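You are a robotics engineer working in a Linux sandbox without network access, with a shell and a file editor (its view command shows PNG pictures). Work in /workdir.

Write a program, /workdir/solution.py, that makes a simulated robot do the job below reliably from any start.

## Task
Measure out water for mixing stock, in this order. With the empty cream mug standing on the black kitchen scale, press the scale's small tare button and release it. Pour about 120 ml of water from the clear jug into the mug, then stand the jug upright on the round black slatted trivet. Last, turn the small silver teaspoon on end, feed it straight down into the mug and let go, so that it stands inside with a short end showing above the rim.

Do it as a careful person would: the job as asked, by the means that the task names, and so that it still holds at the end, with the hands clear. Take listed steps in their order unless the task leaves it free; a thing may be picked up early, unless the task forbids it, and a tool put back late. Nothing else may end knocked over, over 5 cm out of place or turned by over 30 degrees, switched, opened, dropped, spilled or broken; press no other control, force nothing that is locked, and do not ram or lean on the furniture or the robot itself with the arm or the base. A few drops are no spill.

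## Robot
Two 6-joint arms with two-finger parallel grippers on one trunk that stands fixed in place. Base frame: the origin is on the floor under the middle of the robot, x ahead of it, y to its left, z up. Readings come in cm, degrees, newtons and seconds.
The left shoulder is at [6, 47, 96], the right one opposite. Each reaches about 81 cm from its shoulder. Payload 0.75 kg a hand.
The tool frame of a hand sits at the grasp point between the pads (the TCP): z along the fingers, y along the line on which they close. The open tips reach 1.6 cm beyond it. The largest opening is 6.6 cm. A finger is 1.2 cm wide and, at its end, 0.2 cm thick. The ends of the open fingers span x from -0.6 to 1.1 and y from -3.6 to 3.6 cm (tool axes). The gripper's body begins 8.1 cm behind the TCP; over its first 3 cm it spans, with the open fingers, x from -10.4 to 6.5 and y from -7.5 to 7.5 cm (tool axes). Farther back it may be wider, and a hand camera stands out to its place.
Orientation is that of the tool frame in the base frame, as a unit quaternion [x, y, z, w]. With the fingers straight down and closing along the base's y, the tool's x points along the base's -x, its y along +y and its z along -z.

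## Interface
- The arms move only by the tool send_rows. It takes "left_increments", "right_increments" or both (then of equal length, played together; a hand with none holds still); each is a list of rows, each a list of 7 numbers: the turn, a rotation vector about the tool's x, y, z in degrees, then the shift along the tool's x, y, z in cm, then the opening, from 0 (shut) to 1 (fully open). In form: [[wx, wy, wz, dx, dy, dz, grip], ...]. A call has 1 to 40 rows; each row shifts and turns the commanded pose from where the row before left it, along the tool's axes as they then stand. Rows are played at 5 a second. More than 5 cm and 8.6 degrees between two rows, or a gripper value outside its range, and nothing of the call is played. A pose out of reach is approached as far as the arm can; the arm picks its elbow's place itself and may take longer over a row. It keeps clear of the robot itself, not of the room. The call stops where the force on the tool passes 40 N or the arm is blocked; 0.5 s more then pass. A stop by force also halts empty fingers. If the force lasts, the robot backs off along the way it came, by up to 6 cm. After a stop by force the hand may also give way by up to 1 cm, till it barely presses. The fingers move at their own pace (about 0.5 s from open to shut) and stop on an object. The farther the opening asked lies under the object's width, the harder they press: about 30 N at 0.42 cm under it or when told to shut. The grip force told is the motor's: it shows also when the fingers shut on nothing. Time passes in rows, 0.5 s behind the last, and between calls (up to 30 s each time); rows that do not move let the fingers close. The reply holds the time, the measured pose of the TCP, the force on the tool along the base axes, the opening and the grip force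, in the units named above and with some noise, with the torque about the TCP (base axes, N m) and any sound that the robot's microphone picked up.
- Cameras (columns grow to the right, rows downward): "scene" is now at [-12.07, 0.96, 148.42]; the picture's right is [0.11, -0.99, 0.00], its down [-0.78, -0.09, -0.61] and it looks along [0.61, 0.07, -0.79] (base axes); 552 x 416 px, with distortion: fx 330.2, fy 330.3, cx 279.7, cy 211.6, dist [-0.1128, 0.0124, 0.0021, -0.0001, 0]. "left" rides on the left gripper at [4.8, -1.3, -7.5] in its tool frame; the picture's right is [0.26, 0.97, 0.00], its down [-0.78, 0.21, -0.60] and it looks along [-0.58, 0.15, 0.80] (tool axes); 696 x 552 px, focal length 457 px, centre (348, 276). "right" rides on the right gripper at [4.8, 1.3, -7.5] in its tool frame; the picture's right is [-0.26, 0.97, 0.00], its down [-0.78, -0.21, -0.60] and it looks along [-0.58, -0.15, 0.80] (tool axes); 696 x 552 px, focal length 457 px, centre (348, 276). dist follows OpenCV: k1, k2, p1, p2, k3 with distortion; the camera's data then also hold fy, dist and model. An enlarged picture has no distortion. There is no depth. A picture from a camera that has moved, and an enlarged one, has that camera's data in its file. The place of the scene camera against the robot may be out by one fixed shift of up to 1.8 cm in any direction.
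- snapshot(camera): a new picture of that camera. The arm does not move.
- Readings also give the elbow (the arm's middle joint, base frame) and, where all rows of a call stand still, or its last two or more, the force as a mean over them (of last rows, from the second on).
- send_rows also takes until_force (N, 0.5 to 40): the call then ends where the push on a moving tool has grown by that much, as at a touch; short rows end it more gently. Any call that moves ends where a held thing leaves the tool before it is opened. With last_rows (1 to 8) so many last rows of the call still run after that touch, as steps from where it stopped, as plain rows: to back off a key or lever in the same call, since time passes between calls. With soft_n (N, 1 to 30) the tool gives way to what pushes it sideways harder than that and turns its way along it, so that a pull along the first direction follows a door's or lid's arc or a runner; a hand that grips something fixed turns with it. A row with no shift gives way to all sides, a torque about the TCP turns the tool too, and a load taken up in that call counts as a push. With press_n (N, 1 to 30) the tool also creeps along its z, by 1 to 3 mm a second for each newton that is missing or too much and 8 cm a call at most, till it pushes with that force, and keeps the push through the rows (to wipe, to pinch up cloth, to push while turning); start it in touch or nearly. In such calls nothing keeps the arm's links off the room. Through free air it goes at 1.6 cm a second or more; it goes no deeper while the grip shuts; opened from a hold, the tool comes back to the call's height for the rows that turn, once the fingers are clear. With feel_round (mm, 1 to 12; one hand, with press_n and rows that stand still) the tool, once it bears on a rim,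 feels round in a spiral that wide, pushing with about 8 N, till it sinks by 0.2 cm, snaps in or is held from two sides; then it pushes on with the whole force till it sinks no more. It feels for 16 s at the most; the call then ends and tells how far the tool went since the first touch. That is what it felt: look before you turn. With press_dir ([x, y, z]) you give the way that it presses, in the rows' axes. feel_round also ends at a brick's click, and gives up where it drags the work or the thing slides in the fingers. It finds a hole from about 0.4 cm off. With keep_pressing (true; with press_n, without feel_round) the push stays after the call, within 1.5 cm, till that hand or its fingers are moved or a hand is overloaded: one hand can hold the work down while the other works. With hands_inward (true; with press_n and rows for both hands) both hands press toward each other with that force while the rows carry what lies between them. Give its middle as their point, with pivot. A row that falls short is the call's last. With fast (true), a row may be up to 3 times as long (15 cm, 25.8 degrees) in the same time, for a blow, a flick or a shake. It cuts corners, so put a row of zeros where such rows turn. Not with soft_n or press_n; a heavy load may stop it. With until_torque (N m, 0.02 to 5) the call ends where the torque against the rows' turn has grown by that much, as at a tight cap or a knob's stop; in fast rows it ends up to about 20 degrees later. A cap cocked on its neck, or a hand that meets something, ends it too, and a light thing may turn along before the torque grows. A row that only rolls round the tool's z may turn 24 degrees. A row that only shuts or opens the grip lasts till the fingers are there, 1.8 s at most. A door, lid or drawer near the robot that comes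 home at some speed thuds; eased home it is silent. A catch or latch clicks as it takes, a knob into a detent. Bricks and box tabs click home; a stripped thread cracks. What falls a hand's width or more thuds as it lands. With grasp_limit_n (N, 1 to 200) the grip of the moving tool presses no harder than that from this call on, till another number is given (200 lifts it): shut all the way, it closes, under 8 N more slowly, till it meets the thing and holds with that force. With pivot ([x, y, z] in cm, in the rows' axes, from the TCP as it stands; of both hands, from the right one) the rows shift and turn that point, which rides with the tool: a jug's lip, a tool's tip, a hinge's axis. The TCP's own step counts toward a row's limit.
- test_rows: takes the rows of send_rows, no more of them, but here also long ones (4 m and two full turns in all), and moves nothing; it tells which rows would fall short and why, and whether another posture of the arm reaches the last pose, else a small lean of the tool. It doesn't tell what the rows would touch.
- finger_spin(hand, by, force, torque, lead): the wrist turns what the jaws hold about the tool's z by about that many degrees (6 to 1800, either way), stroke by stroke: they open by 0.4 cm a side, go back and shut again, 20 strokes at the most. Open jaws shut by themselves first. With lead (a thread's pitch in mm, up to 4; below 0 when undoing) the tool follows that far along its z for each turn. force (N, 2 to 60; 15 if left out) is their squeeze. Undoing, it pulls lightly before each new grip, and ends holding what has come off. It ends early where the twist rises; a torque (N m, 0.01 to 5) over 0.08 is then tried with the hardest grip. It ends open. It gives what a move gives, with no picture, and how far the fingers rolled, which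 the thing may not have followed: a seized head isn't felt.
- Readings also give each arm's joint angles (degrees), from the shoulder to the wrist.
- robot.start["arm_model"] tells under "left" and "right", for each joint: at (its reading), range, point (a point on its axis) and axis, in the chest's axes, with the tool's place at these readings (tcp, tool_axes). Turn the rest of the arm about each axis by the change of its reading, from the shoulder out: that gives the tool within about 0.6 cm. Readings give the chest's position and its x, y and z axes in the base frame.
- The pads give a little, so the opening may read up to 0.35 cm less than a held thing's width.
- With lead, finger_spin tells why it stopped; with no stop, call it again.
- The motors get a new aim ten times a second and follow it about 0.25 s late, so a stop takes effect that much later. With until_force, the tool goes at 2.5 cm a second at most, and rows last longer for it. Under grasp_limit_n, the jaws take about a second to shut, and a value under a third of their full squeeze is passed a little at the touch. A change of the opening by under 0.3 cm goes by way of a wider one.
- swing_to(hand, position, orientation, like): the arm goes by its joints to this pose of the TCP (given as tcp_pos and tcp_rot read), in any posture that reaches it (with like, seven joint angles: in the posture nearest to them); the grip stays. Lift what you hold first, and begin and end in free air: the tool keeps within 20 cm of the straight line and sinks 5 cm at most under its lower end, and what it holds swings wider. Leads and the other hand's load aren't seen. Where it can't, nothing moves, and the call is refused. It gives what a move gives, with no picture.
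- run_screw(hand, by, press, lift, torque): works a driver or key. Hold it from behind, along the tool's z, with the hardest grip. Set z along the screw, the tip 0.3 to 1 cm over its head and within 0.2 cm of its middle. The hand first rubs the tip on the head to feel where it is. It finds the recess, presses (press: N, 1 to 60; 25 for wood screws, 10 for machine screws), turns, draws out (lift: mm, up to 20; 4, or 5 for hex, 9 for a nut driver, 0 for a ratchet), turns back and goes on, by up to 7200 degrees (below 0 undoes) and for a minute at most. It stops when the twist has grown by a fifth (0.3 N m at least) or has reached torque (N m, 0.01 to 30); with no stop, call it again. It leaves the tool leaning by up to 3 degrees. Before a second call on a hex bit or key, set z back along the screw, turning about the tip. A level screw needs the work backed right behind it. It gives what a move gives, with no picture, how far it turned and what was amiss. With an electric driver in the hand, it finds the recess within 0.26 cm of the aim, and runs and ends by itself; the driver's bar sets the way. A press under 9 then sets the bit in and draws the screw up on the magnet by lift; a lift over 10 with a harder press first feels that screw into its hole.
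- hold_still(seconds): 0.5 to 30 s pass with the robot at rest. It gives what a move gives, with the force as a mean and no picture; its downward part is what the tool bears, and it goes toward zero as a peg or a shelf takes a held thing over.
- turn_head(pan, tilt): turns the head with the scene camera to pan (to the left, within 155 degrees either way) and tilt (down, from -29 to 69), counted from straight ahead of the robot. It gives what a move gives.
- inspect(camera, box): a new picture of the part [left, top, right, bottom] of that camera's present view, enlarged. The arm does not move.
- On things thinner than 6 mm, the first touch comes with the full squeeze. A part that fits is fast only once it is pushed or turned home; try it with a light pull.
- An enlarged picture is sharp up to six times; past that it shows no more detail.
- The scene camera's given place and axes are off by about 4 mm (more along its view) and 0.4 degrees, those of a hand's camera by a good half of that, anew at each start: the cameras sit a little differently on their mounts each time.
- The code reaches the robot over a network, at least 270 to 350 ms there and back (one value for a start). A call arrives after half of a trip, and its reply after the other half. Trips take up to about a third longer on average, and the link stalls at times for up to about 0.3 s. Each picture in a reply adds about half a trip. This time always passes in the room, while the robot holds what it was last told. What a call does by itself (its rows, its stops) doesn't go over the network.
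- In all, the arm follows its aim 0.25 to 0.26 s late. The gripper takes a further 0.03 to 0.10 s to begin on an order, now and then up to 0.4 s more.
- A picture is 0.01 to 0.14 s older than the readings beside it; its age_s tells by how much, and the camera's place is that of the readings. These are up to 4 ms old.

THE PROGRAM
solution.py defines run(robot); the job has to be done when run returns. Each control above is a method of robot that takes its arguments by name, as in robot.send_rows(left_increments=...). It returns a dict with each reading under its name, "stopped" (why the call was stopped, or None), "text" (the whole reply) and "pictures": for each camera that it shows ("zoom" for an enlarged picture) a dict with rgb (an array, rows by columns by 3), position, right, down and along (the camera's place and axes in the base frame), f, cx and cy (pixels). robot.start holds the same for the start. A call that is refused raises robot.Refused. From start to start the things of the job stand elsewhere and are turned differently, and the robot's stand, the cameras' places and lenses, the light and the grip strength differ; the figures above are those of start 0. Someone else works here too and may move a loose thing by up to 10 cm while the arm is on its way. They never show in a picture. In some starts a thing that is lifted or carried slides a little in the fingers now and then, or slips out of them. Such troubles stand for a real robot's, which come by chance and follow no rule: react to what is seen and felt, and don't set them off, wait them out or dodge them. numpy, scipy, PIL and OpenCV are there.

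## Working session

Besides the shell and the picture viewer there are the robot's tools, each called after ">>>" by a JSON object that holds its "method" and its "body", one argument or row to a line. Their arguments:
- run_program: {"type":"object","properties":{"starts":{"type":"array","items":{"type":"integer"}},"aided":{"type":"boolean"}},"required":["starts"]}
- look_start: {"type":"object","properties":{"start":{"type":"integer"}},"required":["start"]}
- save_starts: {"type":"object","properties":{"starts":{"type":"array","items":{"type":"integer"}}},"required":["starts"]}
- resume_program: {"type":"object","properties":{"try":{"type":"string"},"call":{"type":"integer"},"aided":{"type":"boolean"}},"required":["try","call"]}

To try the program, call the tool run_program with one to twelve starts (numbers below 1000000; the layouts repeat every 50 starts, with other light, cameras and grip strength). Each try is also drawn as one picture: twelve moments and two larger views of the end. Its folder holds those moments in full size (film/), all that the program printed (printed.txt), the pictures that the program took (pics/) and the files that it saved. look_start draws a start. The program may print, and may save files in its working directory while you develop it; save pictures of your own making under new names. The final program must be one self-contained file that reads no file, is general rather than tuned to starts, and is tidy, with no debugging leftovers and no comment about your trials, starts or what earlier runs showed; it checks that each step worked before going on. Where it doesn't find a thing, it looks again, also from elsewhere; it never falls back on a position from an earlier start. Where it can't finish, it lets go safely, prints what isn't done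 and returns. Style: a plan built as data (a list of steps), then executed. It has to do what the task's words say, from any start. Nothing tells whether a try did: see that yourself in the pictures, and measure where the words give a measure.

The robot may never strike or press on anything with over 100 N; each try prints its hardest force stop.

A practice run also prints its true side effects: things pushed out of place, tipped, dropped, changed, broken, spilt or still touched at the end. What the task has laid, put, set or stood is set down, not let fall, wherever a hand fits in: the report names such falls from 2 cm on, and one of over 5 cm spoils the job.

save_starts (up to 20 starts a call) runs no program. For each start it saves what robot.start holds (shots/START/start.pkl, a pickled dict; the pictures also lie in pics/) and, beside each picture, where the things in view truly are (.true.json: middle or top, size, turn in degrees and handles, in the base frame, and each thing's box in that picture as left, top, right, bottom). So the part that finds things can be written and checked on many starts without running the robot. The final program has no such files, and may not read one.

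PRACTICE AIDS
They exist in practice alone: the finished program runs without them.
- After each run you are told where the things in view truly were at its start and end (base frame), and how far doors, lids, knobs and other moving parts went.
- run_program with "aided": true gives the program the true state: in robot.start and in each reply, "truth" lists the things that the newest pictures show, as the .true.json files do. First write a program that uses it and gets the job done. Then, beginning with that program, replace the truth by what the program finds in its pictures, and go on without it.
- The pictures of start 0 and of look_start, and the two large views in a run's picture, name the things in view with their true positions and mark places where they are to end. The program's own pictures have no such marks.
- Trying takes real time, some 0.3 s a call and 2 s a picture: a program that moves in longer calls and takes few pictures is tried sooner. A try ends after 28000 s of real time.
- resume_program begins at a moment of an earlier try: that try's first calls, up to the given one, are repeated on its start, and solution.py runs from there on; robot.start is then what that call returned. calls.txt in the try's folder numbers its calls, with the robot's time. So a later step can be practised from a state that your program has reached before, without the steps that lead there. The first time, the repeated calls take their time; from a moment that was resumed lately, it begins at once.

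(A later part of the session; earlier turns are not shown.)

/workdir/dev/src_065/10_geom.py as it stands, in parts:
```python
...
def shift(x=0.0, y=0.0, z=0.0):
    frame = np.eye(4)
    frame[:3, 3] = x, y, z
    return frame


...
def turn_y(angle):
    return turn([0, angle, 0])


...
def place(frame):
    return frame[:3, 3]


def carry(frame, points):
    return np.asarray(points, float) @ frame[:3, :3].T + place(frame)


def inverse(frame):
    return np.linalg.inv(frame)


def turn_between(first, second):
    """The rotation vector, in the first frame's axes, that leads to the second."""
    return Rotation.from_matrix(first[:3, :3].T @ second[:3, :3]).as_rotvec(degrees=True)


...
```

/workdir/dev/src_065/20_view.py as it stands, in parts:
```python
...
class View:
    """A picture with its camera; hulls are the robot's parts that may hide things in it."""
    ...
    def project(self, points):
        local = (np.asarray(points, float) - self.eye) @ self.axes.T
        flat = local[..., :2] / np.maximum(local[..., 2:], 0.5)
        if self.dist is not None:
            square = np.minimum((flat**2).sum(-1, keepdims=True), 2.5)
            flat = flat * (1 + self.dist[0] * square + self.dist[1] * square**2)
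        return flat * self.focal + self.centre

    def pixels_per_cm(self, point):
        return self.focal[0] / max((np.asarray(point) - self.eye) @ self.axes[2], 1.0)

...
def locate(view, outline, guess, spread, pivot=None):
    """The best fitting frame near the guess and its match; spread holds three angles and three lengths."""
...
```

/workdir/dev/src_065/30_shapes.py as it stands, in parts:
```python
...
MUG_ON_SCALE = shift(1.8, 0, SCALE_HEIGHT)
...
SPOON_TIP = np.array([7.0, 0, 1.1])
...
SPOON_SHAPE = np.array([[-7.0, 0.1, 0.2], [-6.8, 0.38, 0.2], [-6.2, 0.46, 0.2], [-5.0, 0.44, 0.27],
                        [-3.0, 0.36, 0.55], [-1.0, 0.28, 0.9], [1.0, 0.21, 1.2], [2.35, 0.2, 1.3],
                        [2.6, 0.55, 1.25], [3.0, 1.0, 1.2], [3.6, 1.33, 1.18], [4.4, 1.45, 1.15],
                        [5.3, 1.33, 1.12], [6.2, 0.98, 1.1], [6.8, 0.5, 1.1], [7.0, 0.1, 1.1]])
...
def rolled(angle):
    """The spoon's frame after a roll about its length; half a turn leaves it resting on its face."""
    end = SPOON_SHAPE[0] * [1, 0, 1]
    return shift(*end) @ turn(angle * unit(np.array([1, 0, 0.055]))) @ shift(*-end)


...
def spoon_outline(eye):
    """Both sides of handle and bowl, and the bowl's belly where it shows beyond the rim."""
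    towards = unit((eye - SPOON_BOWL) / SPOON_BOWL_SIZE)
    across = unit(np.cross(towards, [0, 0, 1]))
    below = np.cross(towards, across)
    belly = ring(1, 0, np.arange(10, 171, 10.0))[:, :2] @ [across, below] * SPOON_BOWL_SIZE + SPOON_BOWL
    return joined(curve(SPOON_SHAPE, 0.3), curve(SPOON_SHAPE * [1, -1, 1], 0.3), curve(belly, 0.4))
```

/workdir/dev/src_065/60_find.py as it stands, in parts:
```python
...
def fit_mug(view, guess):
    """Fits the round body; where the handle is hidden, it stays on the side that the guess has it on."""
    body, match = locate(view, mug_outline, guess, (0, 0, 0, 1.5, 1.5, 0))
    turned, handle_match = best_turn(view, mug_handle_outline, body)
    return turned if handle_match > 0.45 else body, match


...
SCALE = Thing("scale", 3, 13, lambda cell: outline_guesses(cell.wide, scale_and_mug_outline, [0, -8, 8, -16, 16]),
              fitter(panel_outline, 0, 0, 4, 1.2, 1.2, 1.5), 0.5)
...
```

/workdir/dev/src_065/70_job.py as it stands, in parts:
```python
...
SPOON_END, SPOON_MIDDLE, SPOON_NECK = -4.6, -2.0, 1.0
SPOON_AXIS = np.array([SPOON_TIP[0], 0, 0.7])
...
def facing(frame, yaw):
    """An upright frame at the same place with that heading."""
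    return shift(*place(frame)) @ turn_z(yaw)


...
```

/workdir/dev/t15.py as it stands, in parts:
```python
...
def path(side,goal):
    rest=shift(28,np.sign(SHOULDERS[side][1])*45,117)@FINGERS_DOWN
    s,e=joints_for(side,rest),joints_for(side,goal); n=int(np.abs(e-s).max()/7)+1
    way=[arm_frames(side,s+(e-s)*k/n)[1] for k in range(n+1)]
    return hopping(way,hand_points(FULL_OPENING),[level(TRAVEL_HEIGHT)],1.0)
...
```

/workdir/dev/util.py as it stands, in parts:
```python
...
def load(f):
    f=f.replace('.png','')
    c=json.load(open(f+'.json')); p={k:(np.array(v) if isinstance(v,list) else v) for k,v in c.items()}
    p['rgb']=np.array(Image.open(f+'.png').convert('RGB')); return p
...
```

>>> {"method": "run_program", "body": {
  "starts": [732,734,735,736,738,739,740,741,742,744,745,746]
}}

```text
start 732: the program ran to its end; ended at 360 s after 234 calls; force stops 0; side effects: none; picture: runs/065_start732/film.png
truly, at the start (base frame, cm): kitchen scale tare button middle [25.4, 2.6, 86.9], slid to -0.0 (shut 0.0, open 0.2); water jug middle [26.3, -16.7, 92.2], turned -59.0 degrees; mug middle [35.8, 6.3, 91.5], turned -90.0 degrees; trivet middle [51.2, -25.5, 85.9], turned -161.0 degrees; teaspoon middle [32.1, 34.5, 85.7], turned 99.0 degrees; kitchen scale middle [34.0, 8.1, 85.9], turned -90.0 degrees; sponge middle [59.0, -60.0, 92.6]
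truly, at the end (base frame, cm): kitchen scale tare button middle [25.4, 2.6, 86.9], slid to -0.0 (shut 0.0, open 0.2); water jug middle [51.4, -25.8, 94.0], turned -94.0 degrees; mug middle [35.8, 6.3, 91.5], turned -90.0 degrees; trivet middle [51.2, -25.5, 85.9], turned -161.0 degrees; teaspoon middle [35.1, 6.0, 93.8], turned 58.0 degrees; heat knob middle [48.0, 40.8, 88.2], turned to -0.0 degrees (shut 0.0, open -250.0); sponge middle [59.0, -60.0, 92.6]; cooking pot middle [65.0, 40.0, 97.3], turned -105.0 degrees
truly, parts that move: kitchen scale tare button slides from 0 (shut) to 2 (open) mm: -0 at the start, -0 to 2 on the way, -0 at the end; heat knob turns from 0 (shut) to -250 (open) degrees: -0 at the start, -0 to -0 on the way, -0 at the end; packet drawer slides from 0 (shut) to 330 (open) mm: 0 at the start, 0 to 0 on the way, 0 at the end; kettle switch turns from 0 (shut) to 14 (open) degrees: 0 at the start, 0 to 0 on the way, 0 at the end; utensil drawer slides from 0 (shut) to 330 (open) mm: 0 at the start, 0 to 0 on the way, 0 at the end
Could not turn the teaspoon on end: the left arm did not get there: stopped in row 9 (left hand): the held thing left the tool; the commanded pose is now the measured one.
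Done, with 116 g of water in the mug.

start 734: the program ran to its end; ended at 300 s after 204 calls; force stops 0; side effects: none; picture: runs/065_start734/film.png
truly, at the start (base frame, cm): kitchen scale tare button middle [25.4, 0.2, 86.9], slid to -0.0 (shut 0.0, open 0.2); water jug middle [37.1, -15.1, 92.2], turned 101.0 degrees; mug middle [35.8, 3.9, 91.5], turned -90.0 degrees; trivet middle [58.4, -27.8, 85.9], turned -166.0 degrees; teaspoon middle [28.1, 23.0, 85.7], turned -170.0 degrees; mug top [35.8, 5.7, 87.5], turned -90.0 degrees; kitchen scale middle [34.0, 5.7, 85.9], turned -90.0 degrees; heat knob middle [48.0, 35.8, 88.2], turned to -0.0 degrees (shut 0.0, open -250.0)
truly, at the end (base frame, cm): kitchen scale tare button middle [25.4, 0.2, 86.9], slid to -0.0 (shut 0.0, open 0.2); water jug middle [58.2, -28.2, 94.0], turned -98.0 degrees; mug middle [35.8, 3.9, 91.5], turned -90.0 degrees; trivet middle [58.4, -27.8, 85.9], turned -166.0 degrees; teaspoon middle [36.2, 3.5, 93.9], turned 103.0 degrees; heat knob middle [48.0, 35.8, 88.2], turned to -0.0 degrees (shut 0.0, open -250.0); cooking pot middle [65.0, 35.0, 97.3], turned -105.0 degrees; sponge middle [59.0, -65.0, 92.6]
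truly, parts that move: kitchen scale tare button slides from 0 (shut) to 2 (open) mm: -0 at the start, -0 to 2 on the way, -0 at the end; heat knob turns from 0 (shut) to -250 (open) degrees: -0 at the start, -0 to -0 on the way, -0 at the end; packet drawer slides from 0 (shut) to 330 (open) mm: 0 at the start, 0 to 0 on the way, 0 at the end; kettle switch turns from 0 (shut) to 14 (open) degrees: 0 at the start, 0 to 0 on the way, 0 at the end
Done, with 120 g of water in the mug.

start 735: the program ran to its end; ended at 321 s after 212 calls; force stops 0; side effects: none; picture: runs/065_start735/film.png
truly, at the start (base frame, cm): kitchen scale tare button middle [30.4, 1.2, 86.9], slid to -0.0 (shut 0.0, open 0.2); water jug middle [30.8, -24.3, 92.2], turned -63.0 degrees; mug middle [40.8, 4.9, 91.5], turned -90.0 degrees; trivet middle [58.9, -16.2, 85.9], turned 25.0 degrees; teaspoon middle [37.3, 25.0, 85.7], turned 88.0 degrees; kitchen scale middle [39.0, 6.7, 85.9], turned -90.0 degrees; heat knob middle [53.0, 35.8, 88.2], turned to -0.0 degrees (shut 0.0, open -250.0)
truly, at the end (base frame, cm): kitchen scale tare button middle [30.4, 1.2, 86.9], slid to -0.0 (shut 0.0, open 0.2); water jug middle [58.8, -16.7, 94.0], turned -97.0 degrees; mug middle [40.8, 4.9, 91.5], turned -90.0 degrees; trivet middle [58.9, -16.2, 85.9], turned 25.0 degrees; teaspoon middle [39.7, 4.9, 93.9], turned 55.0 degrees; heat knob middle [53.0, 35.8, 88.2], turned to -0.0 degrees (shut 0.0, open -250.0)
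truly, parts that move: kitchen scale tare button slides from 0 (shut) to 2 (open) mm: -0 at the start, -0 to 2 on the way, -0 at the end; heat knob turns from 0 (shut) to -250 (open) degrees: -0 at the start, -0 to -0 on the way, -0 at the end; packet drawer slides from 0 (shut) to 330 (open) mm: 0 at the start, 0 to 0 on the way, 0 at the end
Done, with 120 g of water in the mug.

start 736: the program ran to its end; ended at 510 s after 284 calls; force stops 0; side effects: none; picture: runs/065_start736/film.png
truly, at the start (base frame, cm): kitchen scale tare button middle [30.4, -1.6, 86.9], slid to -0.0 (shut 0.0, open 0.2); water jug middle [33.1, -19.7, 92.2], turned -12.0 degrees; mug middle [40.8, 2.1, 91.5], turned -90.0 degrees; trivet middle [59.5, -25.4, 85.9], turned 66.0 degrees; teaspoon middle [30.9, 21.1, 85.7], turned 115.0 degrees; kitchen scale middle [39.0, 3.9, 85.9], turned -90.0 degrees
truly, at the end (base frame, cm): water jug middle [59.9, -25.7, 94.0], turned -100.0 degrees; mug middle [40.8, 2.1, 91.5], turned -90.0 degrees; trivet middle [59.5, -25.4, 85.9], turned 66.0 degrees; teaspoon middle [36.6, 26.8, 85.7], turned 74.0 degrees; heat knob middle [53.0, 35.8, 88.2], turned to -0.0 degrees (shut 0.0, open -250.0)
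truly, parts that move: kitchen scale tare button slides from 0 (shut) to 2 (open) mm: -0 at the start, -0 to 2 on the way, -0 at the end; heat knob turns from 0 (shut) to -250 (open) degrees: -0 at the start, -0 to -0 on the way, -0 at the end; packet drawer slides from 0 (shut) to 330 (open) mm: 0 at the start, 0 to 0 on the way, 0 at the end; utensil drawer slides from 0 (shut) to 330 (open) mm: 0 at the start, 0 to 0 on the way, 0 at the end
Could not stand the teaspoon in the mug: the teaspoon is not seen in the hand.
Could not stand the teaspoon in the mug: the teaspoon is not seen in the hand.
Could not stand the teaspoon in the mug: the teaspoon is not seen in the hand.
Could not stand the teaspoon in the mug: the teaspoon is not seen in the hand.
Could not stand the teaspoon in the mug: the teaspoon is not seen in the hand.
Not done: stand the teaspoon in the mug; confirm that the teaspoon is in the mug.

start 738: the program ran to its end; ended at 296 s after 201 calls; force stops 0; side effects: none; picture: runs/065_start738/film.png
truly, at the start (base frame, cm): kitchen scale tare button middle [35.4, 4.0, 86.9], slid to -0.0 (shut 0.0, open 0.2); water jug middle [36.0, -14.1, 92.2], turned -64.0 degrees; mug middle [45.8, 7.7, 91.5], turned -90.0 degrees; trivet middle [64.3, -12.5, 85.9], turned -72.0 degrees; teaspoon middle [48.1, 37.2, 85.7], turned -156.0 degrees; kitchen scale middle [44.0, 9.5, 85.9], turned -90.0 degrees
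truly, at the end (base frame, cm): kitchen scale tare button middle [35.4, 4.0, 86.9], slid to -0.0 (shut 0.0, open 0.2); water jug middle [64.5, -12.7, 94.0], turned -95.0 degrees; mug middle [45.8, 7.7, 91.5], turned -90.0 degrees; trivet middle [64.3, -12.5, 85.9], turned -72.0 degrees; teaspoon middle [46.0, 7.3, 93.9], turned 89.0 degrees; heat knob middle [58.0, 40.8, 88.2], turned to -0.0 degrees (shut 0.0, open -250.0)
truly, parts that move: kitchen scale tare button slides from 0 (shut) to 2 (open) mm: -0 at the start, -0 to 2 on the way, -0 at the end; heat knob turns from 0 (shut) to -250 (open) degrees: -0 at the start, -0 to -0 on the way, -0 at the end; packet drawer slides from 0 (shut) to 330 (open) mm: 0 at the start, 0 to 0 on the way, 0 at the end; utensil drawer slides from 0 (shut) to 330 (open) mm: 0 at the start, 0 to 0 on the way, 0 at the end
Done, with 119 g of water in the mug.

start 739: the program ran to its end; ended at 275 s after 184 calls; force stops 0; side effects: none; picture: runs/065_start739/film.png
truly, at the start (base frame, cm): kitchen scale tare button middle [25.4, 8.2, 86.9], slid to -0.0 (shut 0.0, open 0.2); water jug middle [39.4, -18.2, 92.2], turned -98.0 degrees; mug middle [35.8, 11.9, 91.5], turned -90.0 degrees; trivet middle [57.8, -12.3, 85.9], turned 178.0 degrees; teaspoon middle [33.2, 38.1, 85.7], turned -121.0 degrees; mug top [35.8, 13.7, 87.5], turned -90.0 degrees; kitchen scale middle [34.0, 13.7, 85.9], turned -90.0 degrees; sponge middle [59.0, -55.0, 92.6]; heat knob middle [48.0, 45.8, 88.2], turned to -0.0 degrees (shut 0.0, open -250.0)
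truly, at the end (base frame, cm): kitchen scale tare button middle [25.4, 8.2, 86.9], slid to -0.0 (shut 0.0, open 0.2); water jug middle [57.9, -12.2, 94.0], turned -95.0 degrees; mug middle [35.8, 11.9, 91.5], turned -90.0 degrees; trivet middle [57.8, -12.3, 85.9], turned 178.0 degrees; teaspoon middle [36.0, 11.6, 93.9], turned 91.0 degrees; heat knob middle [48.0, 45.8, 88.2], turned to -0.0 degrees (shut 0.0, open -250.0); sponge middle [59.0, -55.0, 92.6]; cooking pot middle [65.0, 45.0, 97.3], turned -105.0 degrees; kitchen scale middle [34.0, 13.7, 85.9], turned -90.0 degrees
truly, parts that move: kitchen scale tare button slides from 0 (shut) to 2 (open) mm: -0 at the start, -0 to 2 on the way, -0 at the end; heat knob turns from 0 (shut) to -250 (open) degrees: -0 at the start, -0 to -0 on the way, -0 at the end; packet drawer slides from 0 (shut) to 330 (open) mm: 0 at the start, 0 to 0 on the way, 0 at the end; utensil drawer slides from 0 (shut) to 330 (open) mm: 0 at the start, 0 to 0 on the way, 0 at the end
Done, with 118 g of water in the mug.

start 740: the program ran to its end; ended at 308 s after 203 calls; force stops 0; side effects: none; picture: runs/065_start740/film.png
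truly, at the start (base frame, cm): kitchen scale tare button middle [35.4, 4.2, 86.9], slid to -0.0 (shut 0.0, open 0.2); water jug middle [37.9, -15.8, 92.2], turned -143.0 degrees; mug middle [45.8, 7.9, 91.5], turned -90.0 degrees; trivet middle [68.2, -16.4, 85.9], turned -169.0 degrees; teaspoon middle [46.8, 29.2, 85.7], turned 68.0 degrees; kitchen scale middle [44.0, 9.7, 85.9], turned -90.0 degrees
truly, at the end (base frame, cm): kitchen scale tare button middle [35.4, 4.2, 86.9], slid to -0.0 (shut 0.0, open 0.2); water jug middle [68.2, -16.6, 94.0], turned -101.0 degrees; mug middle [45.8, 7.9, 91.5], turned -90.0 degrees; trivet middle [68.2, -16.4, 85.9], turned -169.0 degrees; teaspoon middle [45.4, 7.7, 93.8], turned 69.0 degrees; heat knob middle [58.0, 40.8, 88.2], turned to -0.0 degrees (shut 0.0, open -250.0)
truly, parts that move: kitchen scale tare button slides from 0 (shut) to 2 (open) mm: -0 at the start, -0 to 2 on the way, -0 at the end; heat knob turns from 0 (shut) to -250 (open) degrees: -0 at the start, -0 to -0 on the way, -0 at the end; packet drawer slides from 0 (shut) to 330 (open) mm: 0 at the start, 0 to 0 on the way, 0 at the end
Done, with 121 g of water in the mug.

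start 741: the program ran to its end; ended at 259 s after 193 calls; force stops 0; side effects: none; picture: runs/065_start741/film.png
truly, at the start (base frame, cm): kitchen scale tare button middle [28.5, -8.5, 86.9], slid to -0.0 (shut 0.0, open 0.2); water jug middle [25.1, -24.9, 92.2], turned -102.0 degrees; mug middle [38.9, -4.8, 91.5], turned -90.0 degrees; trivet middle [60.6, -27.3, 85.9], turned 164.0 degrees; teaspoon middle [31.0, 17.4, 85.7], turned 54.0 degrees; kitchen scale middle [37.1, -3.0, 85.9], turned -90.0 degrees; heat knob middle [48.0, 35.8, 88.2], turned to -0.0 degrees (shut 0.0, open -250.0); cooking pot middle [65.0, 35.0, 97.3], turned -105.0 degrees; shrimp middle [65.0, 34.4, 93.6], turned -89.0 degrees; tomato piece middle [64.4, 32.5, 93.2], turned -165.0 degrees; onion piece middle [66.5, 38.0, 93.1], turned -111.0 degrees; tomato piece middle [66.9, 38.9, 93.2], turned -129.0 degrees; tomato piece middle [66.6, 37.3, 93.1], turned -43.0 degrees
truly, at the end (base frame, cm): kitchen scale tare button middle [28.5, -8.5, 86.9], slid to -0.0 (shut 0.0, open 0.2); water jug middle [60.7, -27.6, 94.0], turned -102.0 degrees; mug middle [38.9, -4.8, 91.5], turned -90.0 degrees; trivet middle [60.6, -27.3, 85.9], turned 164.0 degrees; teaspoon middle [39.0, -5.2, 93.9], turned 98.0 degrees; heat knob middle [48.0, 35.8, 88.2], turned to -0.0 degrees (shut 0.0, open -250.0); cooking pot middle [65.0, 35.0, 97.3], turned -105.0 degrees
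truly, parts that move: kitchen scale tare button slides from 0 (shut) to 2 (open) mm: -0 at the start, -0 to 2 on the way, -0 at the end; heat knob turns from 0 (shut) to -250 (open) degrees: -0 at the start, -0 to -0 on the way, -0 at the end; packet drawer slides from 0 (shut) to 330 (open) mm: 0 at the start, 0 to 0 on the way, 0 at the end; kettle switch turns from 0 (shut) to 14 (open) degrees: 0 at the start, 0 to 0 on the way, 0 at the end
Done, with 120 g of water in the mug.

start 742: the program ran to its end; ended at 515 s after 289 calls; force stops 1, the hardest at 40 N; side effects: none; picture: runs/065_start742/film.png
truly, at the start (base frame, cm): kitchen scale tare button middle [25.4, -5.5, 86.9], slid to -0.0 (shut 0.0, open 0.2); water jug middle [32.6, -19.8, 92.2], turned 173.0 degrees; mug middle [35.8, -1.8, 91.5], turned -90.0 degrees; trivet middle [57.7, -29.0, 85.9], turned 15.0 degrees; teaspoon middle [31.2, 26.7, 85.7], turned 6.0 degrees; kitchen scale middle [34.0, 0.0, 85.9], turned -90.0 degrees; heat knob middle [48.0, 35.8, 88.2], turned to -0.0 degrees (shut 0.0, open -250.0)
truly, at the end (base frame, cm): kitchen scale tare button middle [25.4, -5.5, 86.9], slid to -0.0 (shut 0.0, open 0.2); water jug middle [57.8, -29.5, 94.0], turned -101.0 degrees; mug middle [35.8, -1.8, 91.5], turned -90.0 degrees; trivet middle [57.7, -29.0, 85.9], turned 15.0 degrees; teaspoon middle [33.8, 22.7, 85.7], turned 58.0 degrees; heat knob middle [48.0, 35.8, 88.2], turned to -0.0 degrees (shut 0.0, open -250.0); cooking pot middle [65.0, 35.0, 97.3], turned -105.0 degrees; sponge middle [59.0, -65.0, 92.6]
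truly, parts that move: kitchen scale tare button slides from 0 (shut) to 2 (open) mm: -0 at the start, -0 to 2 on the way, -0 at the end; heat knob turns from 0 (shut) to -250 (open) degrees: -0 at the start, -0 to -0 on the way, -0 at the end; packet drawer slides from 0 (shut) to 330 (open) mm: 0 at the start, 0 to 0 on the way, 0 at the end; kettle switch turns from 0 (shut) to 14 (open) degrees: 0 at the start, 0 to 0 on the way, 0 at the end; utensil drawer slides from 0 (shut) to 330 (open) mm: 0 at the start, 0 to 0 on the way, 0 at the end
Could not stand the teaspoon in the mug: the teaspoon is not seen in the hand.
Could not stand the teaspoon in the mug: the teaspoon is not seen in the hand.
Could not stand the teaspoon in the mug: the teaspoon is not seen in the hand.
Could not stand the teaspoon in the mug: the teaspoon is not seen in the hand.
Could not stand the teaspoon in the mug: the teaspoon is not seen in the hand.
Not done: stand the teaspoon in the mug; confirm that the teaspoon is in the mug.

start 744: the program ran to its end; ended at 318 s after 218 calls; force stops 0; side effects: none; picture: runs/065_start744/film.png
truly, at the start (base frame, cm): kitchen scale tare button middle [25.4, 7.5, 86.9], slid to -0.0 (shut 0.0, open 0.2); water jug middle [27.1, -8.7, 92.2], turned 144.0 degrees; mug middle [35.8, 11.2, 91.5], turned -90.0 degrees; trivet middle [55.5, -16.8, 85.9], turned 143.0 degrees; teaspoon middle [33.5, 40.0, 85.7], turned 121.0 degrees; mug top [35.8, 13.0, 87.5], turned -90.0 degrees; kitchen scale middle [34.0, 13.0, 85.9], turned -90.0 degrees; sponge middle [59.0, -55.0, 92.6]; heat knob middle [48.0, 45.8, 88.2], turned to -0.0 degrees (shut 0.0, open -250.0)
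truly, at the end (base frame, cm): kitchen scale tare button middle [25.4, 7.5, 86.9], slid to -0.0 (shut 0.0, open 0.2); water jug middle [55.9, -17.0, 94.0], turned -96.0 degrees; mug middle [35.8, 11.2, 91.5], turned -90.0 degrees; trivet middle [55.5, -16.8, 85.9], turned 143.0 degrees; teaspoon middle [36.0, 10.8, 93.9], turned 106.0 degrees; heat knob middle [48.0, 45.8, 88.2], turned to -0.0 degrees (shut 0.0, open -250.0); sponge middle [59.0, -55.0, 92.6]; cooking pot middle [65.0, 45.0, 97.3], turned -105.0 degrees; kitchen scale middle [34.0, 13.0, 85.9], turned -90.0 degrees
truly, parts that move: kitchen scale tare button slides from 0 (shut) to 2 (open) mm: -0 at the start, -0 to 2 on the way, -0 at the end; heat knob turns from 0 (shut) to -250 (open) degrees: -0 at the start, -0 to -0 on the way, -0 at the end; packet drawer slides from 0 (shut) to 330 (open) mm: 0 at the start, 0 to 0 on the way, 0 at the end; utensil drawer slides from 0 (shut) to 330 (open) mm: 0 at the start, 0 to 0 on the way, 0 at the end
Done, with 121 g of water in the mug.

start 745: the program ran to its end; ended at 293 s after 210 calls; force stops 0; side effects: none; picture: runs/065_start745/film.png
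truly, at the start (base frame, cm): kitchen scale tare button middle [25.4, 10.0, 86.9], slid to -0.0 (shut 0.0, open 0.2); water jug middle [33.1, -12.6, 92.2], turned -176.0 degrees; mug middle [35.8, 13.7, 91.5], turned -90.0 degrees; trivet middle [55.8, -18.8, 85.9], turned 24.0 degrees; teaspoon middle [28.4, 48.9, 85.7], turned 104.0 degrees; mug top [35.8, 15.5, 87.5], turned -90.0 degrees; kitchen scale middle [34.0, 15.5, 85.9], turned -90.0 degrees; sponge middle [59.0, -55.0, 92.6]; heat knob middle [48.0, 45.8, 88.2], turned to -0.0 degrees (shut 0.0, open -250.0)
truly, at the end (base frame, cm): kitchen scale tare button middle [25.4, 10.0, 86.9], slid to -0.0 (shut 0.0, open 0.2); water jug middle [56.1, -18.7, 94.0], turned -94.0 degrees; mug middle [35.8, 13.7, 91.5], turned -91.0 degrees; trivet middle [55.8, -18.8, 85.9], turned 24.0 degrees; teaspoon middle [36.7, 13.6, 93.8], turned 132.0 degrees; heat knob middle [48.0, 45.8, 88.2], turned to -0.0 degrees (shut 0.0, open -250.0); sponge middle [59.0, -55.0, 92.6]; cooking pot middle [65.0, 45.0, 97.3], turned -105.0 degrees; kitchen scale middle [34.0, 15.5, 85.9], turned -90.0 degrees
truly, parts that move: kitchen scale tare button slides from 0 (shut) to 2 (open) mm: -0 at the start, -0 to 2 on the way, -0 at the end; heat knob turns from 0 (shut) to -250 (open) degrees: -0 at the start, -0 to -0 on the way, -0 at the end; packet drawer slides from 0 (shut) to 330 (open) mm: 0 at the start, 0 to 0 on the way, 0 at the end; kettle switch turns from 0 (shut) to 14 (open) degrees: 0 at the start, 0 to 0 on the way, 0 at the end; utensil drawer slides from 0 (shut) to 330 (open) mm: 0 at the start, 0 to 0 on the way, 0 at the end
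Done, with 122 g of water in the mug.

start 746: the program ran to its end; ended at 309 s after 212 calls; force stops 0; side effects: none; picture: runs/065_start746/film.png
truly, at the start (base frame, cm): kitchen scale tare button middle [30.4, 5.7, 86.9], slid to -0.0 (shut 0.0, open 0.2); water jug middle [31.7, -10.9, 92.2], turned -32.0 degrees; mug middle [40.8, 9.4, 91.5], turned -90.0 degrees; trivet middle [57.0, -19.6, 85.9], turned -137.0 degrees; teaspoon middle [35.2, 43.3, 85.7], turned -57.0 degrees; kitchen scale middle [39.0, 11.2, 85.9], turned -90.0 degrees; sponge middle [64.0, -60.0, 92.6]
truly, at the end (base frame, cm): kitchen scale tare button middle [30.4, 5.7, 86.9], slid to -0.0 (shut 0.0, open 0.2); water jug middle [57.6, -19.9, 94.0], turned -95.0 degrees; mug middle [40.8, 9.4, 91.5], turned -90.0 degrees; trivet middle [57.0, -19.6, 85.9], turned -137.0 degrees; teaspoon middle [40.8, 9.0, 93.9], turned 92.0 degrees; heat knob middle [53.0, 40.8, 88.2], turned to -0.0 degrees (shut 0.0, open -250.0)
truly, parts that move: kitchen scale tare button slides from 0 (shut) to 2 (open) mm: -0 at the start, -0 to 2 on the way, -0 at the end; heat knob turns from 0 (shut) to -250 (open) degrees: -0 at the start, -0 to -0 on the way, -0 at the end; packet drawer slides from 0 (shut) to 330 (open) mm: 0 at the start, 0 to 0 on the way, 0 at the end; utensil drawer slides from 0 (shut) to 330 (open) mm: 0 at the start, 0 to 0 on the way, 0 at the end
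Done, with 118 g of water in the mug.
```

```bash
cd /workdir && cat > /tmp/inhand.py <<'P'
import cv2,glob,json,numpy as np,os
out=[]
for s in (736,742):
    fs=sorted(glob.glob(f'runs/065_start{s}/pics/*.png'))
    names=[os.path.basename(f)[:-4] for f in fs]
    idx=[i for i,n in enumerate(names) if n.endswith('left') and int(n[:3])>150]
    print(s,names[idx[0]-2:])
    pick=[i+2 for i in idx[1::2]]
    r=[]
    for i in pick[:5]:
        im=cv2.resize(cv2.imread(fs[i]),(400,300),interpolation=cv2.INTER_AREA); cv2.putText(im,f'{s} {names[i]}',(5,18),0,0.55,(0,0,255),2); r.append(im)
    out.append(np.hstack(r))
    print(open(fs[pick[0]][:-4]+'.json').read())
cv2.imwrite('/tmp/tr.png',np.vstack(out))
P
python3 /tmp/inhand.py
```

```text
736 ['193_zoom', '194_zoom', '197_left', '200_left', '212_zoom', '213_zoom', '220_zoom', '224_left', '226_left', '237_zoom', '238_zoom', '245_zoom', '248_left', '251_left', '265_zoom', '266_zoom', '273_zoom', '276_left', '278_left', '290_zoom', '291_zoom', '298_zoom', '301_left', '303_left', '315_zoom', '316_zoom']
{"position": [-11.99, -0.01, 148.45], "right": [0.0, -1.0, 0.0], "down": [-0.787, 0.0, -0.617], "along": [0.617, 0.0, -0.787], "f": 1294.4, "cx": 356.5, "cy": 545.9, "age_s": 0.045}
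742 ['193_zoom', '194_zoom', '197_left', '199_left', '212_zoom', '213_zoom', '220_zoom', '224_left', '228_left', '241_zoom', '242_zoom', '249_zoom', '253_left', '257_left', '270_zoom', '271_zoom', '278_zoom', '281_left', '283_left', '295_zoom', '297_zoom', '303_zoom', '307_left', '309_left', '320_zoom', '321_zoom']
{"position": [-12.01, -0.01, 148.43], "right": [-0.0009, -1.0, 0.0], "down": [-0.7882, 0.0007, -0.6154], "along": [0.6154, -0.0006, -0.7882], "f": 1264.0, "cx": 276.8, "cy": 475.4, "age_s": 0.045}
```

View /tmp/tr.png

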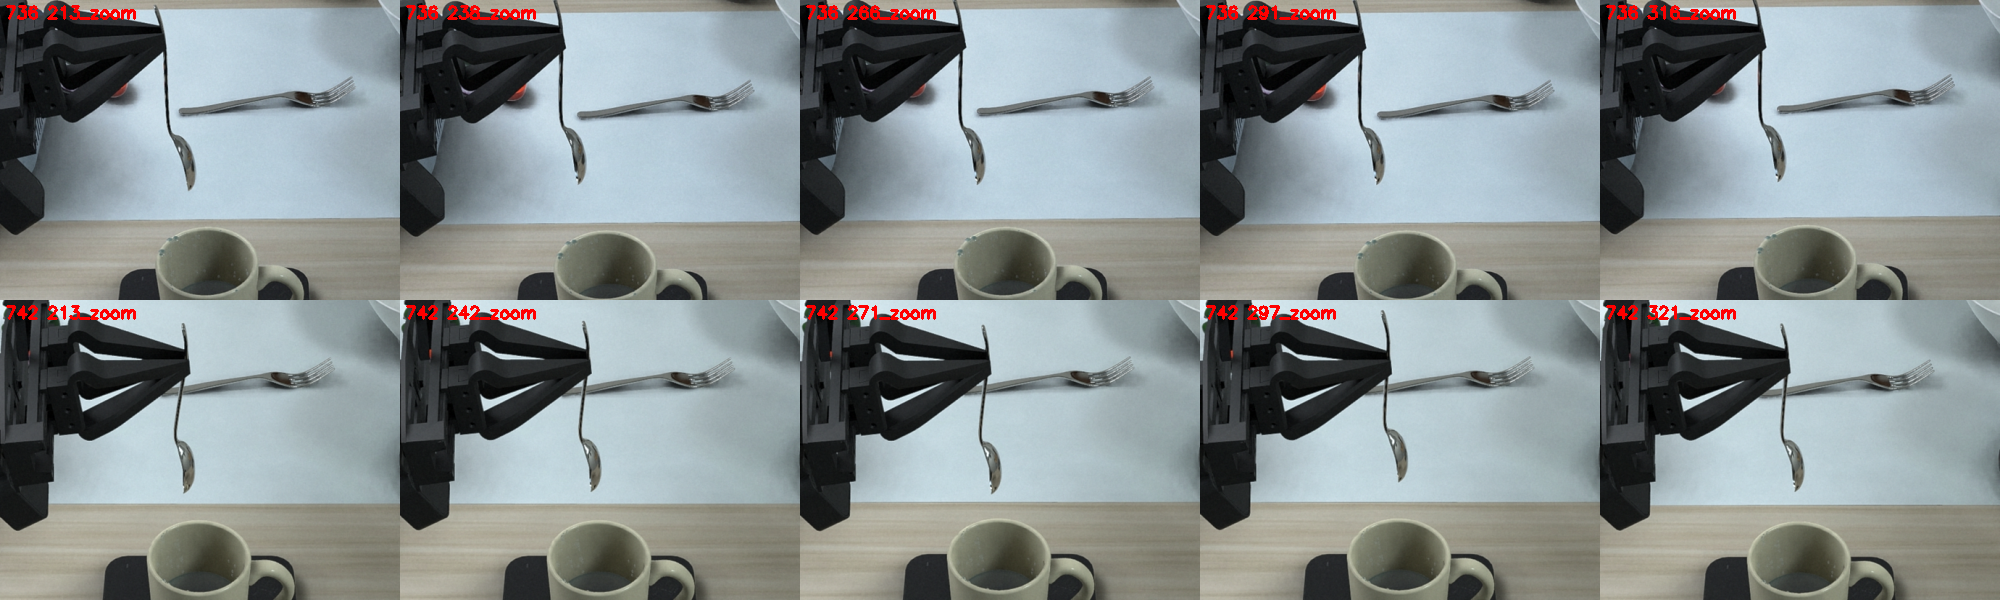

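```bash
cd /workdir && cat > /tmp/fit.py <<'P'
import cv2,glob,json,numpy as np,os,sys,time
exec('\n'.join(open(f).read() for f in sorted(glob.glob('src/*.py'))))
np.set_printoptions(precision=1,suppress=True,linewidth=200)
cases=[('065',736,n,(40.8,3.9)) for n in (213,238,266,291,316)]+[('065',742,n,(35.8,0.0)) for n in (213,242,271,297,321)]
cases+=[('061',402,213,(40.8,6.5)),('061',402,239,(40.8,6.5)),('061',405,230,(45.8,9.9)),('061',414,256,(40.8,7.0)),('061',443,230,(40.8,8.8)),('061',448,258,(40.4,2.0))]
def one(c):
    r,s,n,m=c; f=f'runs/{r}_start{s}/pics/{n}_zoom'
    p=json.load(open(f+'.json')); p['rgb']=cv2.imread(f+'.png')[...,::-1].copy()
    view=View(p); guess=facing(shift(*m,86.8),95)@shift(0.5,0,12.5)@turn_y(90)@shift(*-SPOON_AXIS)
    txt=f'{s} {n}'; im=p['rgb'].copy()
    for k,spread in enumerate(([4,4,4,1.2,1.2,0.6],[8,8,8,2.4,2.4,1.2],[6,6,6,1.5,2,2])):
        res=[]
        for a in (0,180):
            fr,ma=locate(view,spoon_outline,guess@rolled(a),spread,carry(guess,[SPOON_END,0,0])); res.append((ma,fr@rolled(-a),fr))
        txt+=f' | {res[0][0]:.2f}/{res[1][0]:.2f} d{carry(res[0][1],[SPOON_END,0,0])-carry(guess,[SPOON_END,0,0])} r{guess[:3,:3]@turn_between(guess,res[0][1])}'
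        if k in(0,1):
            pts,_=spoon_outline(carry(inverse(res[0][2]),view.eye))
            for u in view.project(carry(res[0][2],pts)): cv2.circle(im,(int(u[0]),int(u[1])),2,[(255,0,0),(0,255,0)][k],-1)
    for u in view.project(carry(guess,SPOON_SHAPE*[1,0,1])): cv2.circle(im,(int(u[0]),int(u[1])),3,(0,0,255),-1)
    h,w=im.shape[:2]
    return txt,cv2.resize(im[:,w//2-170:w//2+130,::-1],(250,460),interpolation=cv2.INTER_AREA)
from multiprocessing import Pool
R=Pool(2).map(one,cases)
for t,_ in R: print(t)
ims=[i for _,i in R]
cv2.imwrite('/tmp/tr.png',np.vstack([np.hstack(ims[:8]),np.hstack(ims[8:])]))
P
OMP_NUM_THREADS=1 python3 /tmp/fit.py
```

```text
736 213 | 0.16/0.33 d[0.4 1.9 0.2] r[-4.8 -1.1 -0.3] | 0.73/0.33 d[4.8 2.2 2.2] r[-7.4 -0.5  6.6] | 0.73/0.33 d[1.6 1.9 4.3] r[-7.3 -1.9  5.9]
736 238 | 0.11/0.24 d[0.2 2.2 0.1] r[-1.4 -1.1 -0.1] | 0.59/0.26 d[5.5 2.3 2.4] r[-4.2 -2.3  4.4] | 0.61/0.25 d[1.7 1.9 5.1] r[-4.5 -2.   4.4]
736 266 | 0.12/0.24 d[0.7 2.2 0.3] r[-3.4 -1.7 -0.6] | 0.56/0.24 d[5.2 2.4 2.3] r[-4.2 -2.3  4.9] | 0.60/0.25 d[1.7 2.  4.8] r[-4.3 -1.8  4.1]
736 291 | 0.11/0.22 d[0.1 2.3 0.1] r[ 0.4 -0.6 -0.2] | 0.55/0.24 d[5.5 2.4 2.4] r[-4.2 -2.5  4.8] | 0.58/0.24 d[1.7 2.  5.1] r[-4.3 -1.8  3.6]
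736 316 | 0.12/0.24 d[0.  2.3 0.1] r[ 1.  -0.2 -0.1] | 0.52/0.26 d[5.2 2.5 2.1] r[-4.8 -4.6  5.4] | 0.56/0.25 d[1.7 2.  4.9] r[-4.8 -1.8  4.7]
742 213 | 0.57/0.28 d[3.7 0.9 1.2] r[-2.7 -4.8  0.1] | 0.59/0.29 d[3.8 0.9 1.5] r[-2.6 -2.8  0.8] | 0.61/0.29 d[1.5 0.8 3.4] r[-2.3 -3.8  1.3]
742 242 | 0.55/0.27 d[3.9 0.7 1.3] r[-4.4 -4.4  0.6] | 0.58/0.28 d[4.1 0.7 1.6] r[-4.5 -2.1  1.9] | 0.60/0.28 d[1.7 0.6 3.4] r[-4.3 -3.9  2.2]
742 271 | 0.57/0.27 d[3.6 0.7 1.2] r[-4.3 -3.5  0.5] | 0.59/0.29 d[3.8 0.7 1.5] r[-4.5 -1.8  2.1] | 0.60/0.29 d[1.5 0.7 3.1] r[-4.4 -3.6  1.9]
742 297 | 0.54/0.28 d[4.2 0.6 1.4] r[-6.8 -6.4  2.2] | 0.62/0.30 d[4.4 0.6 1.7] r[-7.  -5.2  3.6] | 0.64/0.44 d[1.8 0.6 4. ] r[-6.7 -4.3  3.3]
742 321 | 0.50/0.27 d[3.8 0.6 1.3] r[-5.1 -4.2 -1. ] | 0.59/0.27 d[4.1 0.7 1.6] r[-5.7 -2.7  2.6] | 0.60/0.28 d[1.7 0.7 3.3] r[-5.7 -4.8  2.8]
402 213 | 0.54/0.32 d[0.1 0.2 0. ] r[-16.3  -3.2   4.9] | 0.65/0.39 d[-0.1  0.2 -0.2] r[-16.2  -1.5  13.7] | 0.62/0.38 d[ 0.1  0.2 -0.2] r[-16.1  -2.1  11.5]
402 239 | 0.62/0.26 d[-0.3  0.3 -0.1] r[0.  0.  3.4] | 0.67/0.32 d[-0.5  0.3 -0.1] r[ 0.2 -2.4  4.8] | 0.64/0.32 d[-0.3  0.3 -0.2] r[ 0.1 -0.8  4.4]
405 230 | 0.56/0.27 d[0.1 0.1 0.1] r[ 4.6 -0.8  0.7] | 0.56/0.37 d[0.1 0.1 0. ] r[ 5.2 -2.3  3.6] | 0.56/0.37 d[0.1 0.1 0.1] r[ 5.1 -1.5  3.3]
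414 256 | 0.62/0.24 d[-0.1 -0.5 -0. ] r[4.1 0.2 1.1] | 0.63/0.34 d[-0.3 -0.6 -0. ] r[ 4.4 -0.5  1.5] | 0.62/0.35 d[-0.1 -0.5 -0.1] r[ 4.3 -0.   1.4]
443 230 | 0.55/0.41 d[1.6 0.3 0.5] r[-1.  -2.1  1.7] | 0.64/0.41 d[2.2 0.2 0.8] r[ 0.6 -1.1  5.9] | 0.60/0.42 d[ 0.8 -0.   1.8] r[ 0.3 -0.5  6. ]
448 258 | 0.64/0.31 d[ 1.6 -0.1  0.6] r[-3.8 -1.5  1.3] | 0.65/0.34 d[ 1.6 -0.   0.7] r[-3.9 -0.9  2.4] | 0.65/0.34 d[ 0.6 -0.1  1.4] r[-3.9 -1.7  2.4]
```

View /tmp/tr.png

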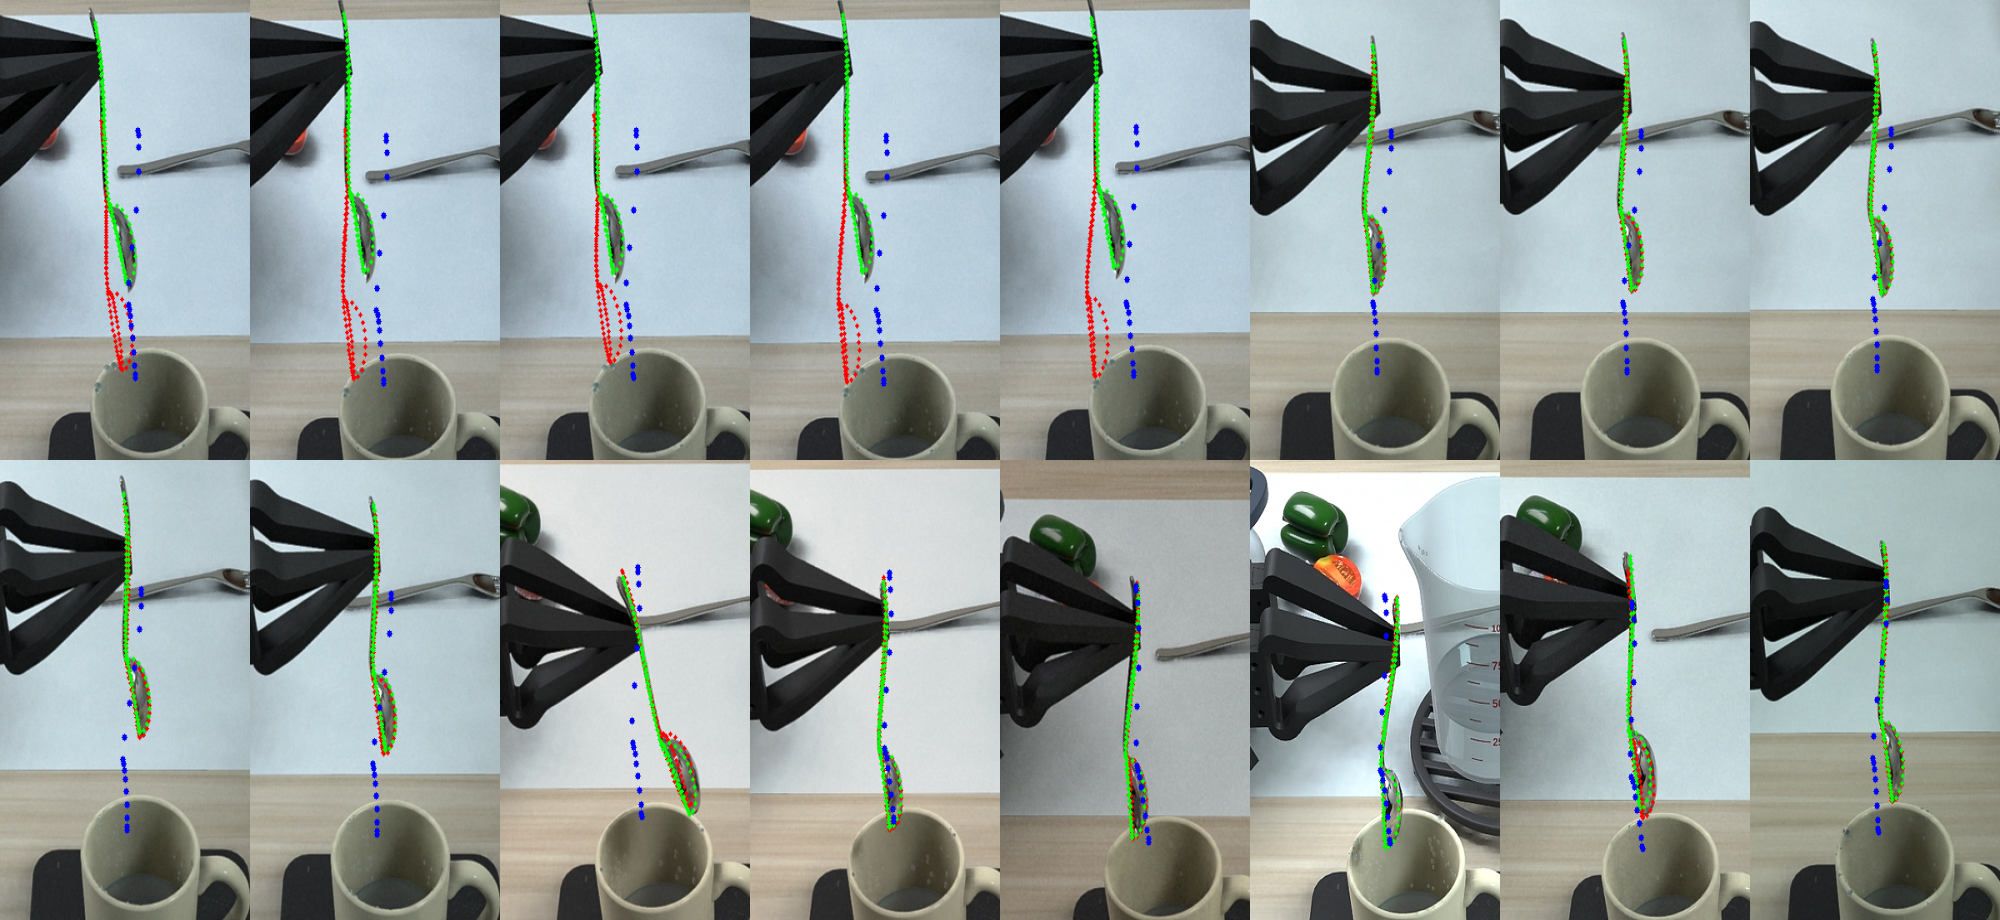

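```bash
cd /workdir && cat > /tmp/fit2.py <<'P'
import cv2,glob,json,numpy as np,os,sys,time
exec('\n'.join(open(f).read() for f in sorted(glob.glob('src/*.py'))))
np.set_printoptions(precision=1,suppress=True,linewidth=200)
cases=[('065',736,n,(39,3.9)) for n in (213,238,291)]+[('065',742,n,(34,0.0)) for n in (213,242,297)]
cases+=[('061',402,213,(39,6.5)),('061',402,239,(39,6.5)),('061',405,230,(44,9.9)),('061',414,256,(39,7.0)),('061',443,230,(39,8.8)),('061',448,258,(38.6,2.0))]
def load(f,dz=0):
    p=json.load(open(f[:-4]+'.json')); p['rgb']=cv2.imread(f)[...,::-1].copy(); v=View(p); v.eye=v.eye-[0,0,dz]; return v
def one(c):
    r,s,n,m=c; fs=sorted(glob.glob(f'runs/{r}_start{s}/pics/*.png')); names=[os.path.basename(f)[:-4] for f in fs]
    k=[i for i,x in enumerate(names) if x.endswith('scene') and 150<int(x[:3])<n][0]
    true=shift(*m,85); sc,ma=max((SCALE.fit(load(fs[k-d]),true) for d in (2,3)),key=lambda f:f[1]); dz=place(sc)[2]-85
    sc=shift(z=-dz)@sc; i=names.index(f'{n}_zoom')
    mug,mm=fit_mug(load(fs[i-1],dz),sc@MUG_ON_SCALE)
    view=load(fs[i],dz); guess=facing(mug,95)@shift(0.5,0,12.5)@turn_y(90)@shift(*-SPOON_AXIS)
    off=(view.project(place(guess))-view.size/2)/view.pixels_per_cm(place(guess))
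    txt=f'{s} {n} cam {place(sc)[:2]-m} dz {dz:.1f} m {ma:.2f} mug {place(mug)[:2]-m-[1.8,0]} nominal off centre {off}\n    '
    for spread in ([4,4,4,1.2,1.2,0.6],[6,6,6,2.4,2.4,1.2],[6,6,6,3,3,3]):
        fr,ma=locate(view,spoon_outline,guess,spread,carry(guess,[SPOON_END,0,0]))
        txt+=f' | {ma:.2f} d{carry(fr,[SPOON_END,0,0])-carry(guess,[SPOON_END,0,0])} tip{carry(fr,SPOON_TIP)-carry(guess,SPOON_TIP)}'
    return txt
from multiprocessing import Pool
for t in Pool(2).map(one,cases): print(t)
P
OMP_NUM_THREADS=1 python3 /tmp/fit2.py
```

```text
736 213 cam [-0.  0.] dz 1.4 m 0.70 mug [0. 0.] nominal off centre [0.3 0.4]
     | 0.53 d[2.9 2.  1.3] tip[3.4 0.6 1.2] | 0.73 d[3.7 2.1 1.6] tip[3.7 0.6 1.6] | 0.73 d[2.  1.9 2.8] tip[2.  0.4 2.8]
736 238 cam [-0.  0.] dz 1.4 m 0.70 mug [0. 0.] nominal off centre [0.2 0.7]
     | 0.39 d[3.  2.2 1.2] tip[4.1 1.3 1.2] | 0.59 d[4.3 2.2 1.9] tip[4.6 1.3 1.9] | 0.62 d[2.1 2.  3.6] tip[2.1 1.  3.5]
736 291 cam [-0.  0.] dz 1.4 m 0.70 mug [-0.  0.] nominal off centre [0.2 0.7]
     | 0.36 d[2.8 2.3 1.1] tip[4.  1.3 1.1] | 0.56 d[4.4 2.3 1.9] tip[4.5 1.4 1.9] | 0.58 d[2.2 2.  3.5] tip[2.2 1.1 3.5]
742 213 cam [0.6 0.1] dz 0.9 m 0.72 mug [0.5 0.1] nominal off centre [0.1 0.4]
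     | 0.59 d[2.8 0.8 0.9] tip[3.5 0.3 0.9] | 0.61 d[2.9 0.8 1.1] tip[3.2 0.3 1.1] | 0.60 d[1.8 0.7 2. ] tip[2.2 0.3 2. ]
742 242 cam [0.6 0.1] dz 0.9 m 0.72 mug [0.5 0.1] nominal off centre [0.1 0.4]
     | 0.57 d[3.  0.6 1. ] tip[ 3.6 -0.3  1. ] | 0.59 d[3.1 0.6 1.2] tip[ 3.4 -0.3  1.1] | 0.59 d[1.9 0.6 2.1] tip[ 2.3 -0.3  2.1]
742 297 cam [0.6 0.1] dz 0.9 m 0.72 mug [0.5 0. ] nominal off centre [0.1 0.3]
     | 0.59 d[3.3 0.6 1.1] tip[ 4.4 -0.8  1.1] | 0.63 d[3.6 0.6 1.4] tip[ 4.1 -0.8  1.3] | 0.64 d[2.2 0.6 2.6] tip[ 2.7 -0.8  2.5]
402 213 cam [-0.4  0.3] dz 0.6 m 0.70 mug [-0.3  0.3] nominal off centre [0.2 0.3]
     | 0.53 d[-0.  -0.1 -0. ] tip[ 0.5 -3.3  0.1] | 0.62 d[-0.6 -0.1  0.1] tip[-0.2 -3.7  0.3] | 0.62 d[ 0.3 -0.1 -0.6] tip[ 0.8 -3.3 -0.5]
402 239 cam [-0.4  0.3] dz 0.6 m 0.70 mug [-0.4  0.3] nominal off centre [0.3 0.5]
     | 0.61 d[-0.5 -0.1 -0.2] tip[-0.6 -0.1 -0.2] | 0.63 d[-0.6 -0.1 -0.1] tip[-0.5 -0.1 -0.1] | 0.63 d[-0.6 -0.1 -0.2] tip[-0.4 -0.  -0.2]
405 230 cam [-0.2  0.2] dz 1.5 m 0.72 mug [-0.2  0.2] nominal off centre [0.3 0.4]
     | 0.52 d[-0.8 -0.3 -0.3] tip[-0.9  0.6 -0.2] | 0.53 d[-0.9 -0.4 -0.4] tip[-0.8  0.7 -0.2] | 0.54 d[-0.4 -0.2 -0.9] tip[-0.2  0.8 -0.7]
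414 256 cam [0.1 0. ] dz 1.5 m 0.74 mug [ 0. -0.] nominal off centre [0.3 0.5]
     | 0.60 d[-1.2 -0.7 -0.4] tip[-1.5  0.1 -0.2] | 0.61 d[-1.5 -0.7 -0.5] tip[-1.5  0.1 -0.4] | 0.63 d[-0.9 -0.6 -1. ] tip[-0.9  0.2 -0.9]
443 230 cam [ 0.3 -0.1] dz 1.5 m 0.73 mug [ 0.3 -0.1] nominal off centre [0.4 0.7]
     | 0.58 d[0.6 0.1 0.2] tip[0.6 0.1 0.2] | 0.62 d[0.7 0.1 0.3] tip[0.6 0.1 0.3] | 0.61 d[0.5 0.1 0.5] tip[0.4 0.1 0.5]
448 258 cam [ 0.3 -0.1] dz 1.0 m 0.71 mug [ 0.3 -0.1] nominal off centre [0.2 0.3]
     | 0.65 d[0.7 0.1 0.2] tip[ 0.9 -0.7  0.2] | 0.65 d[0.7 0.1 0.2] tip[ 0.9 -0.7  0.2] | 0.65 d[0.5 0.1 0.4] tip[ 0.7 -0.7  0.3]
```

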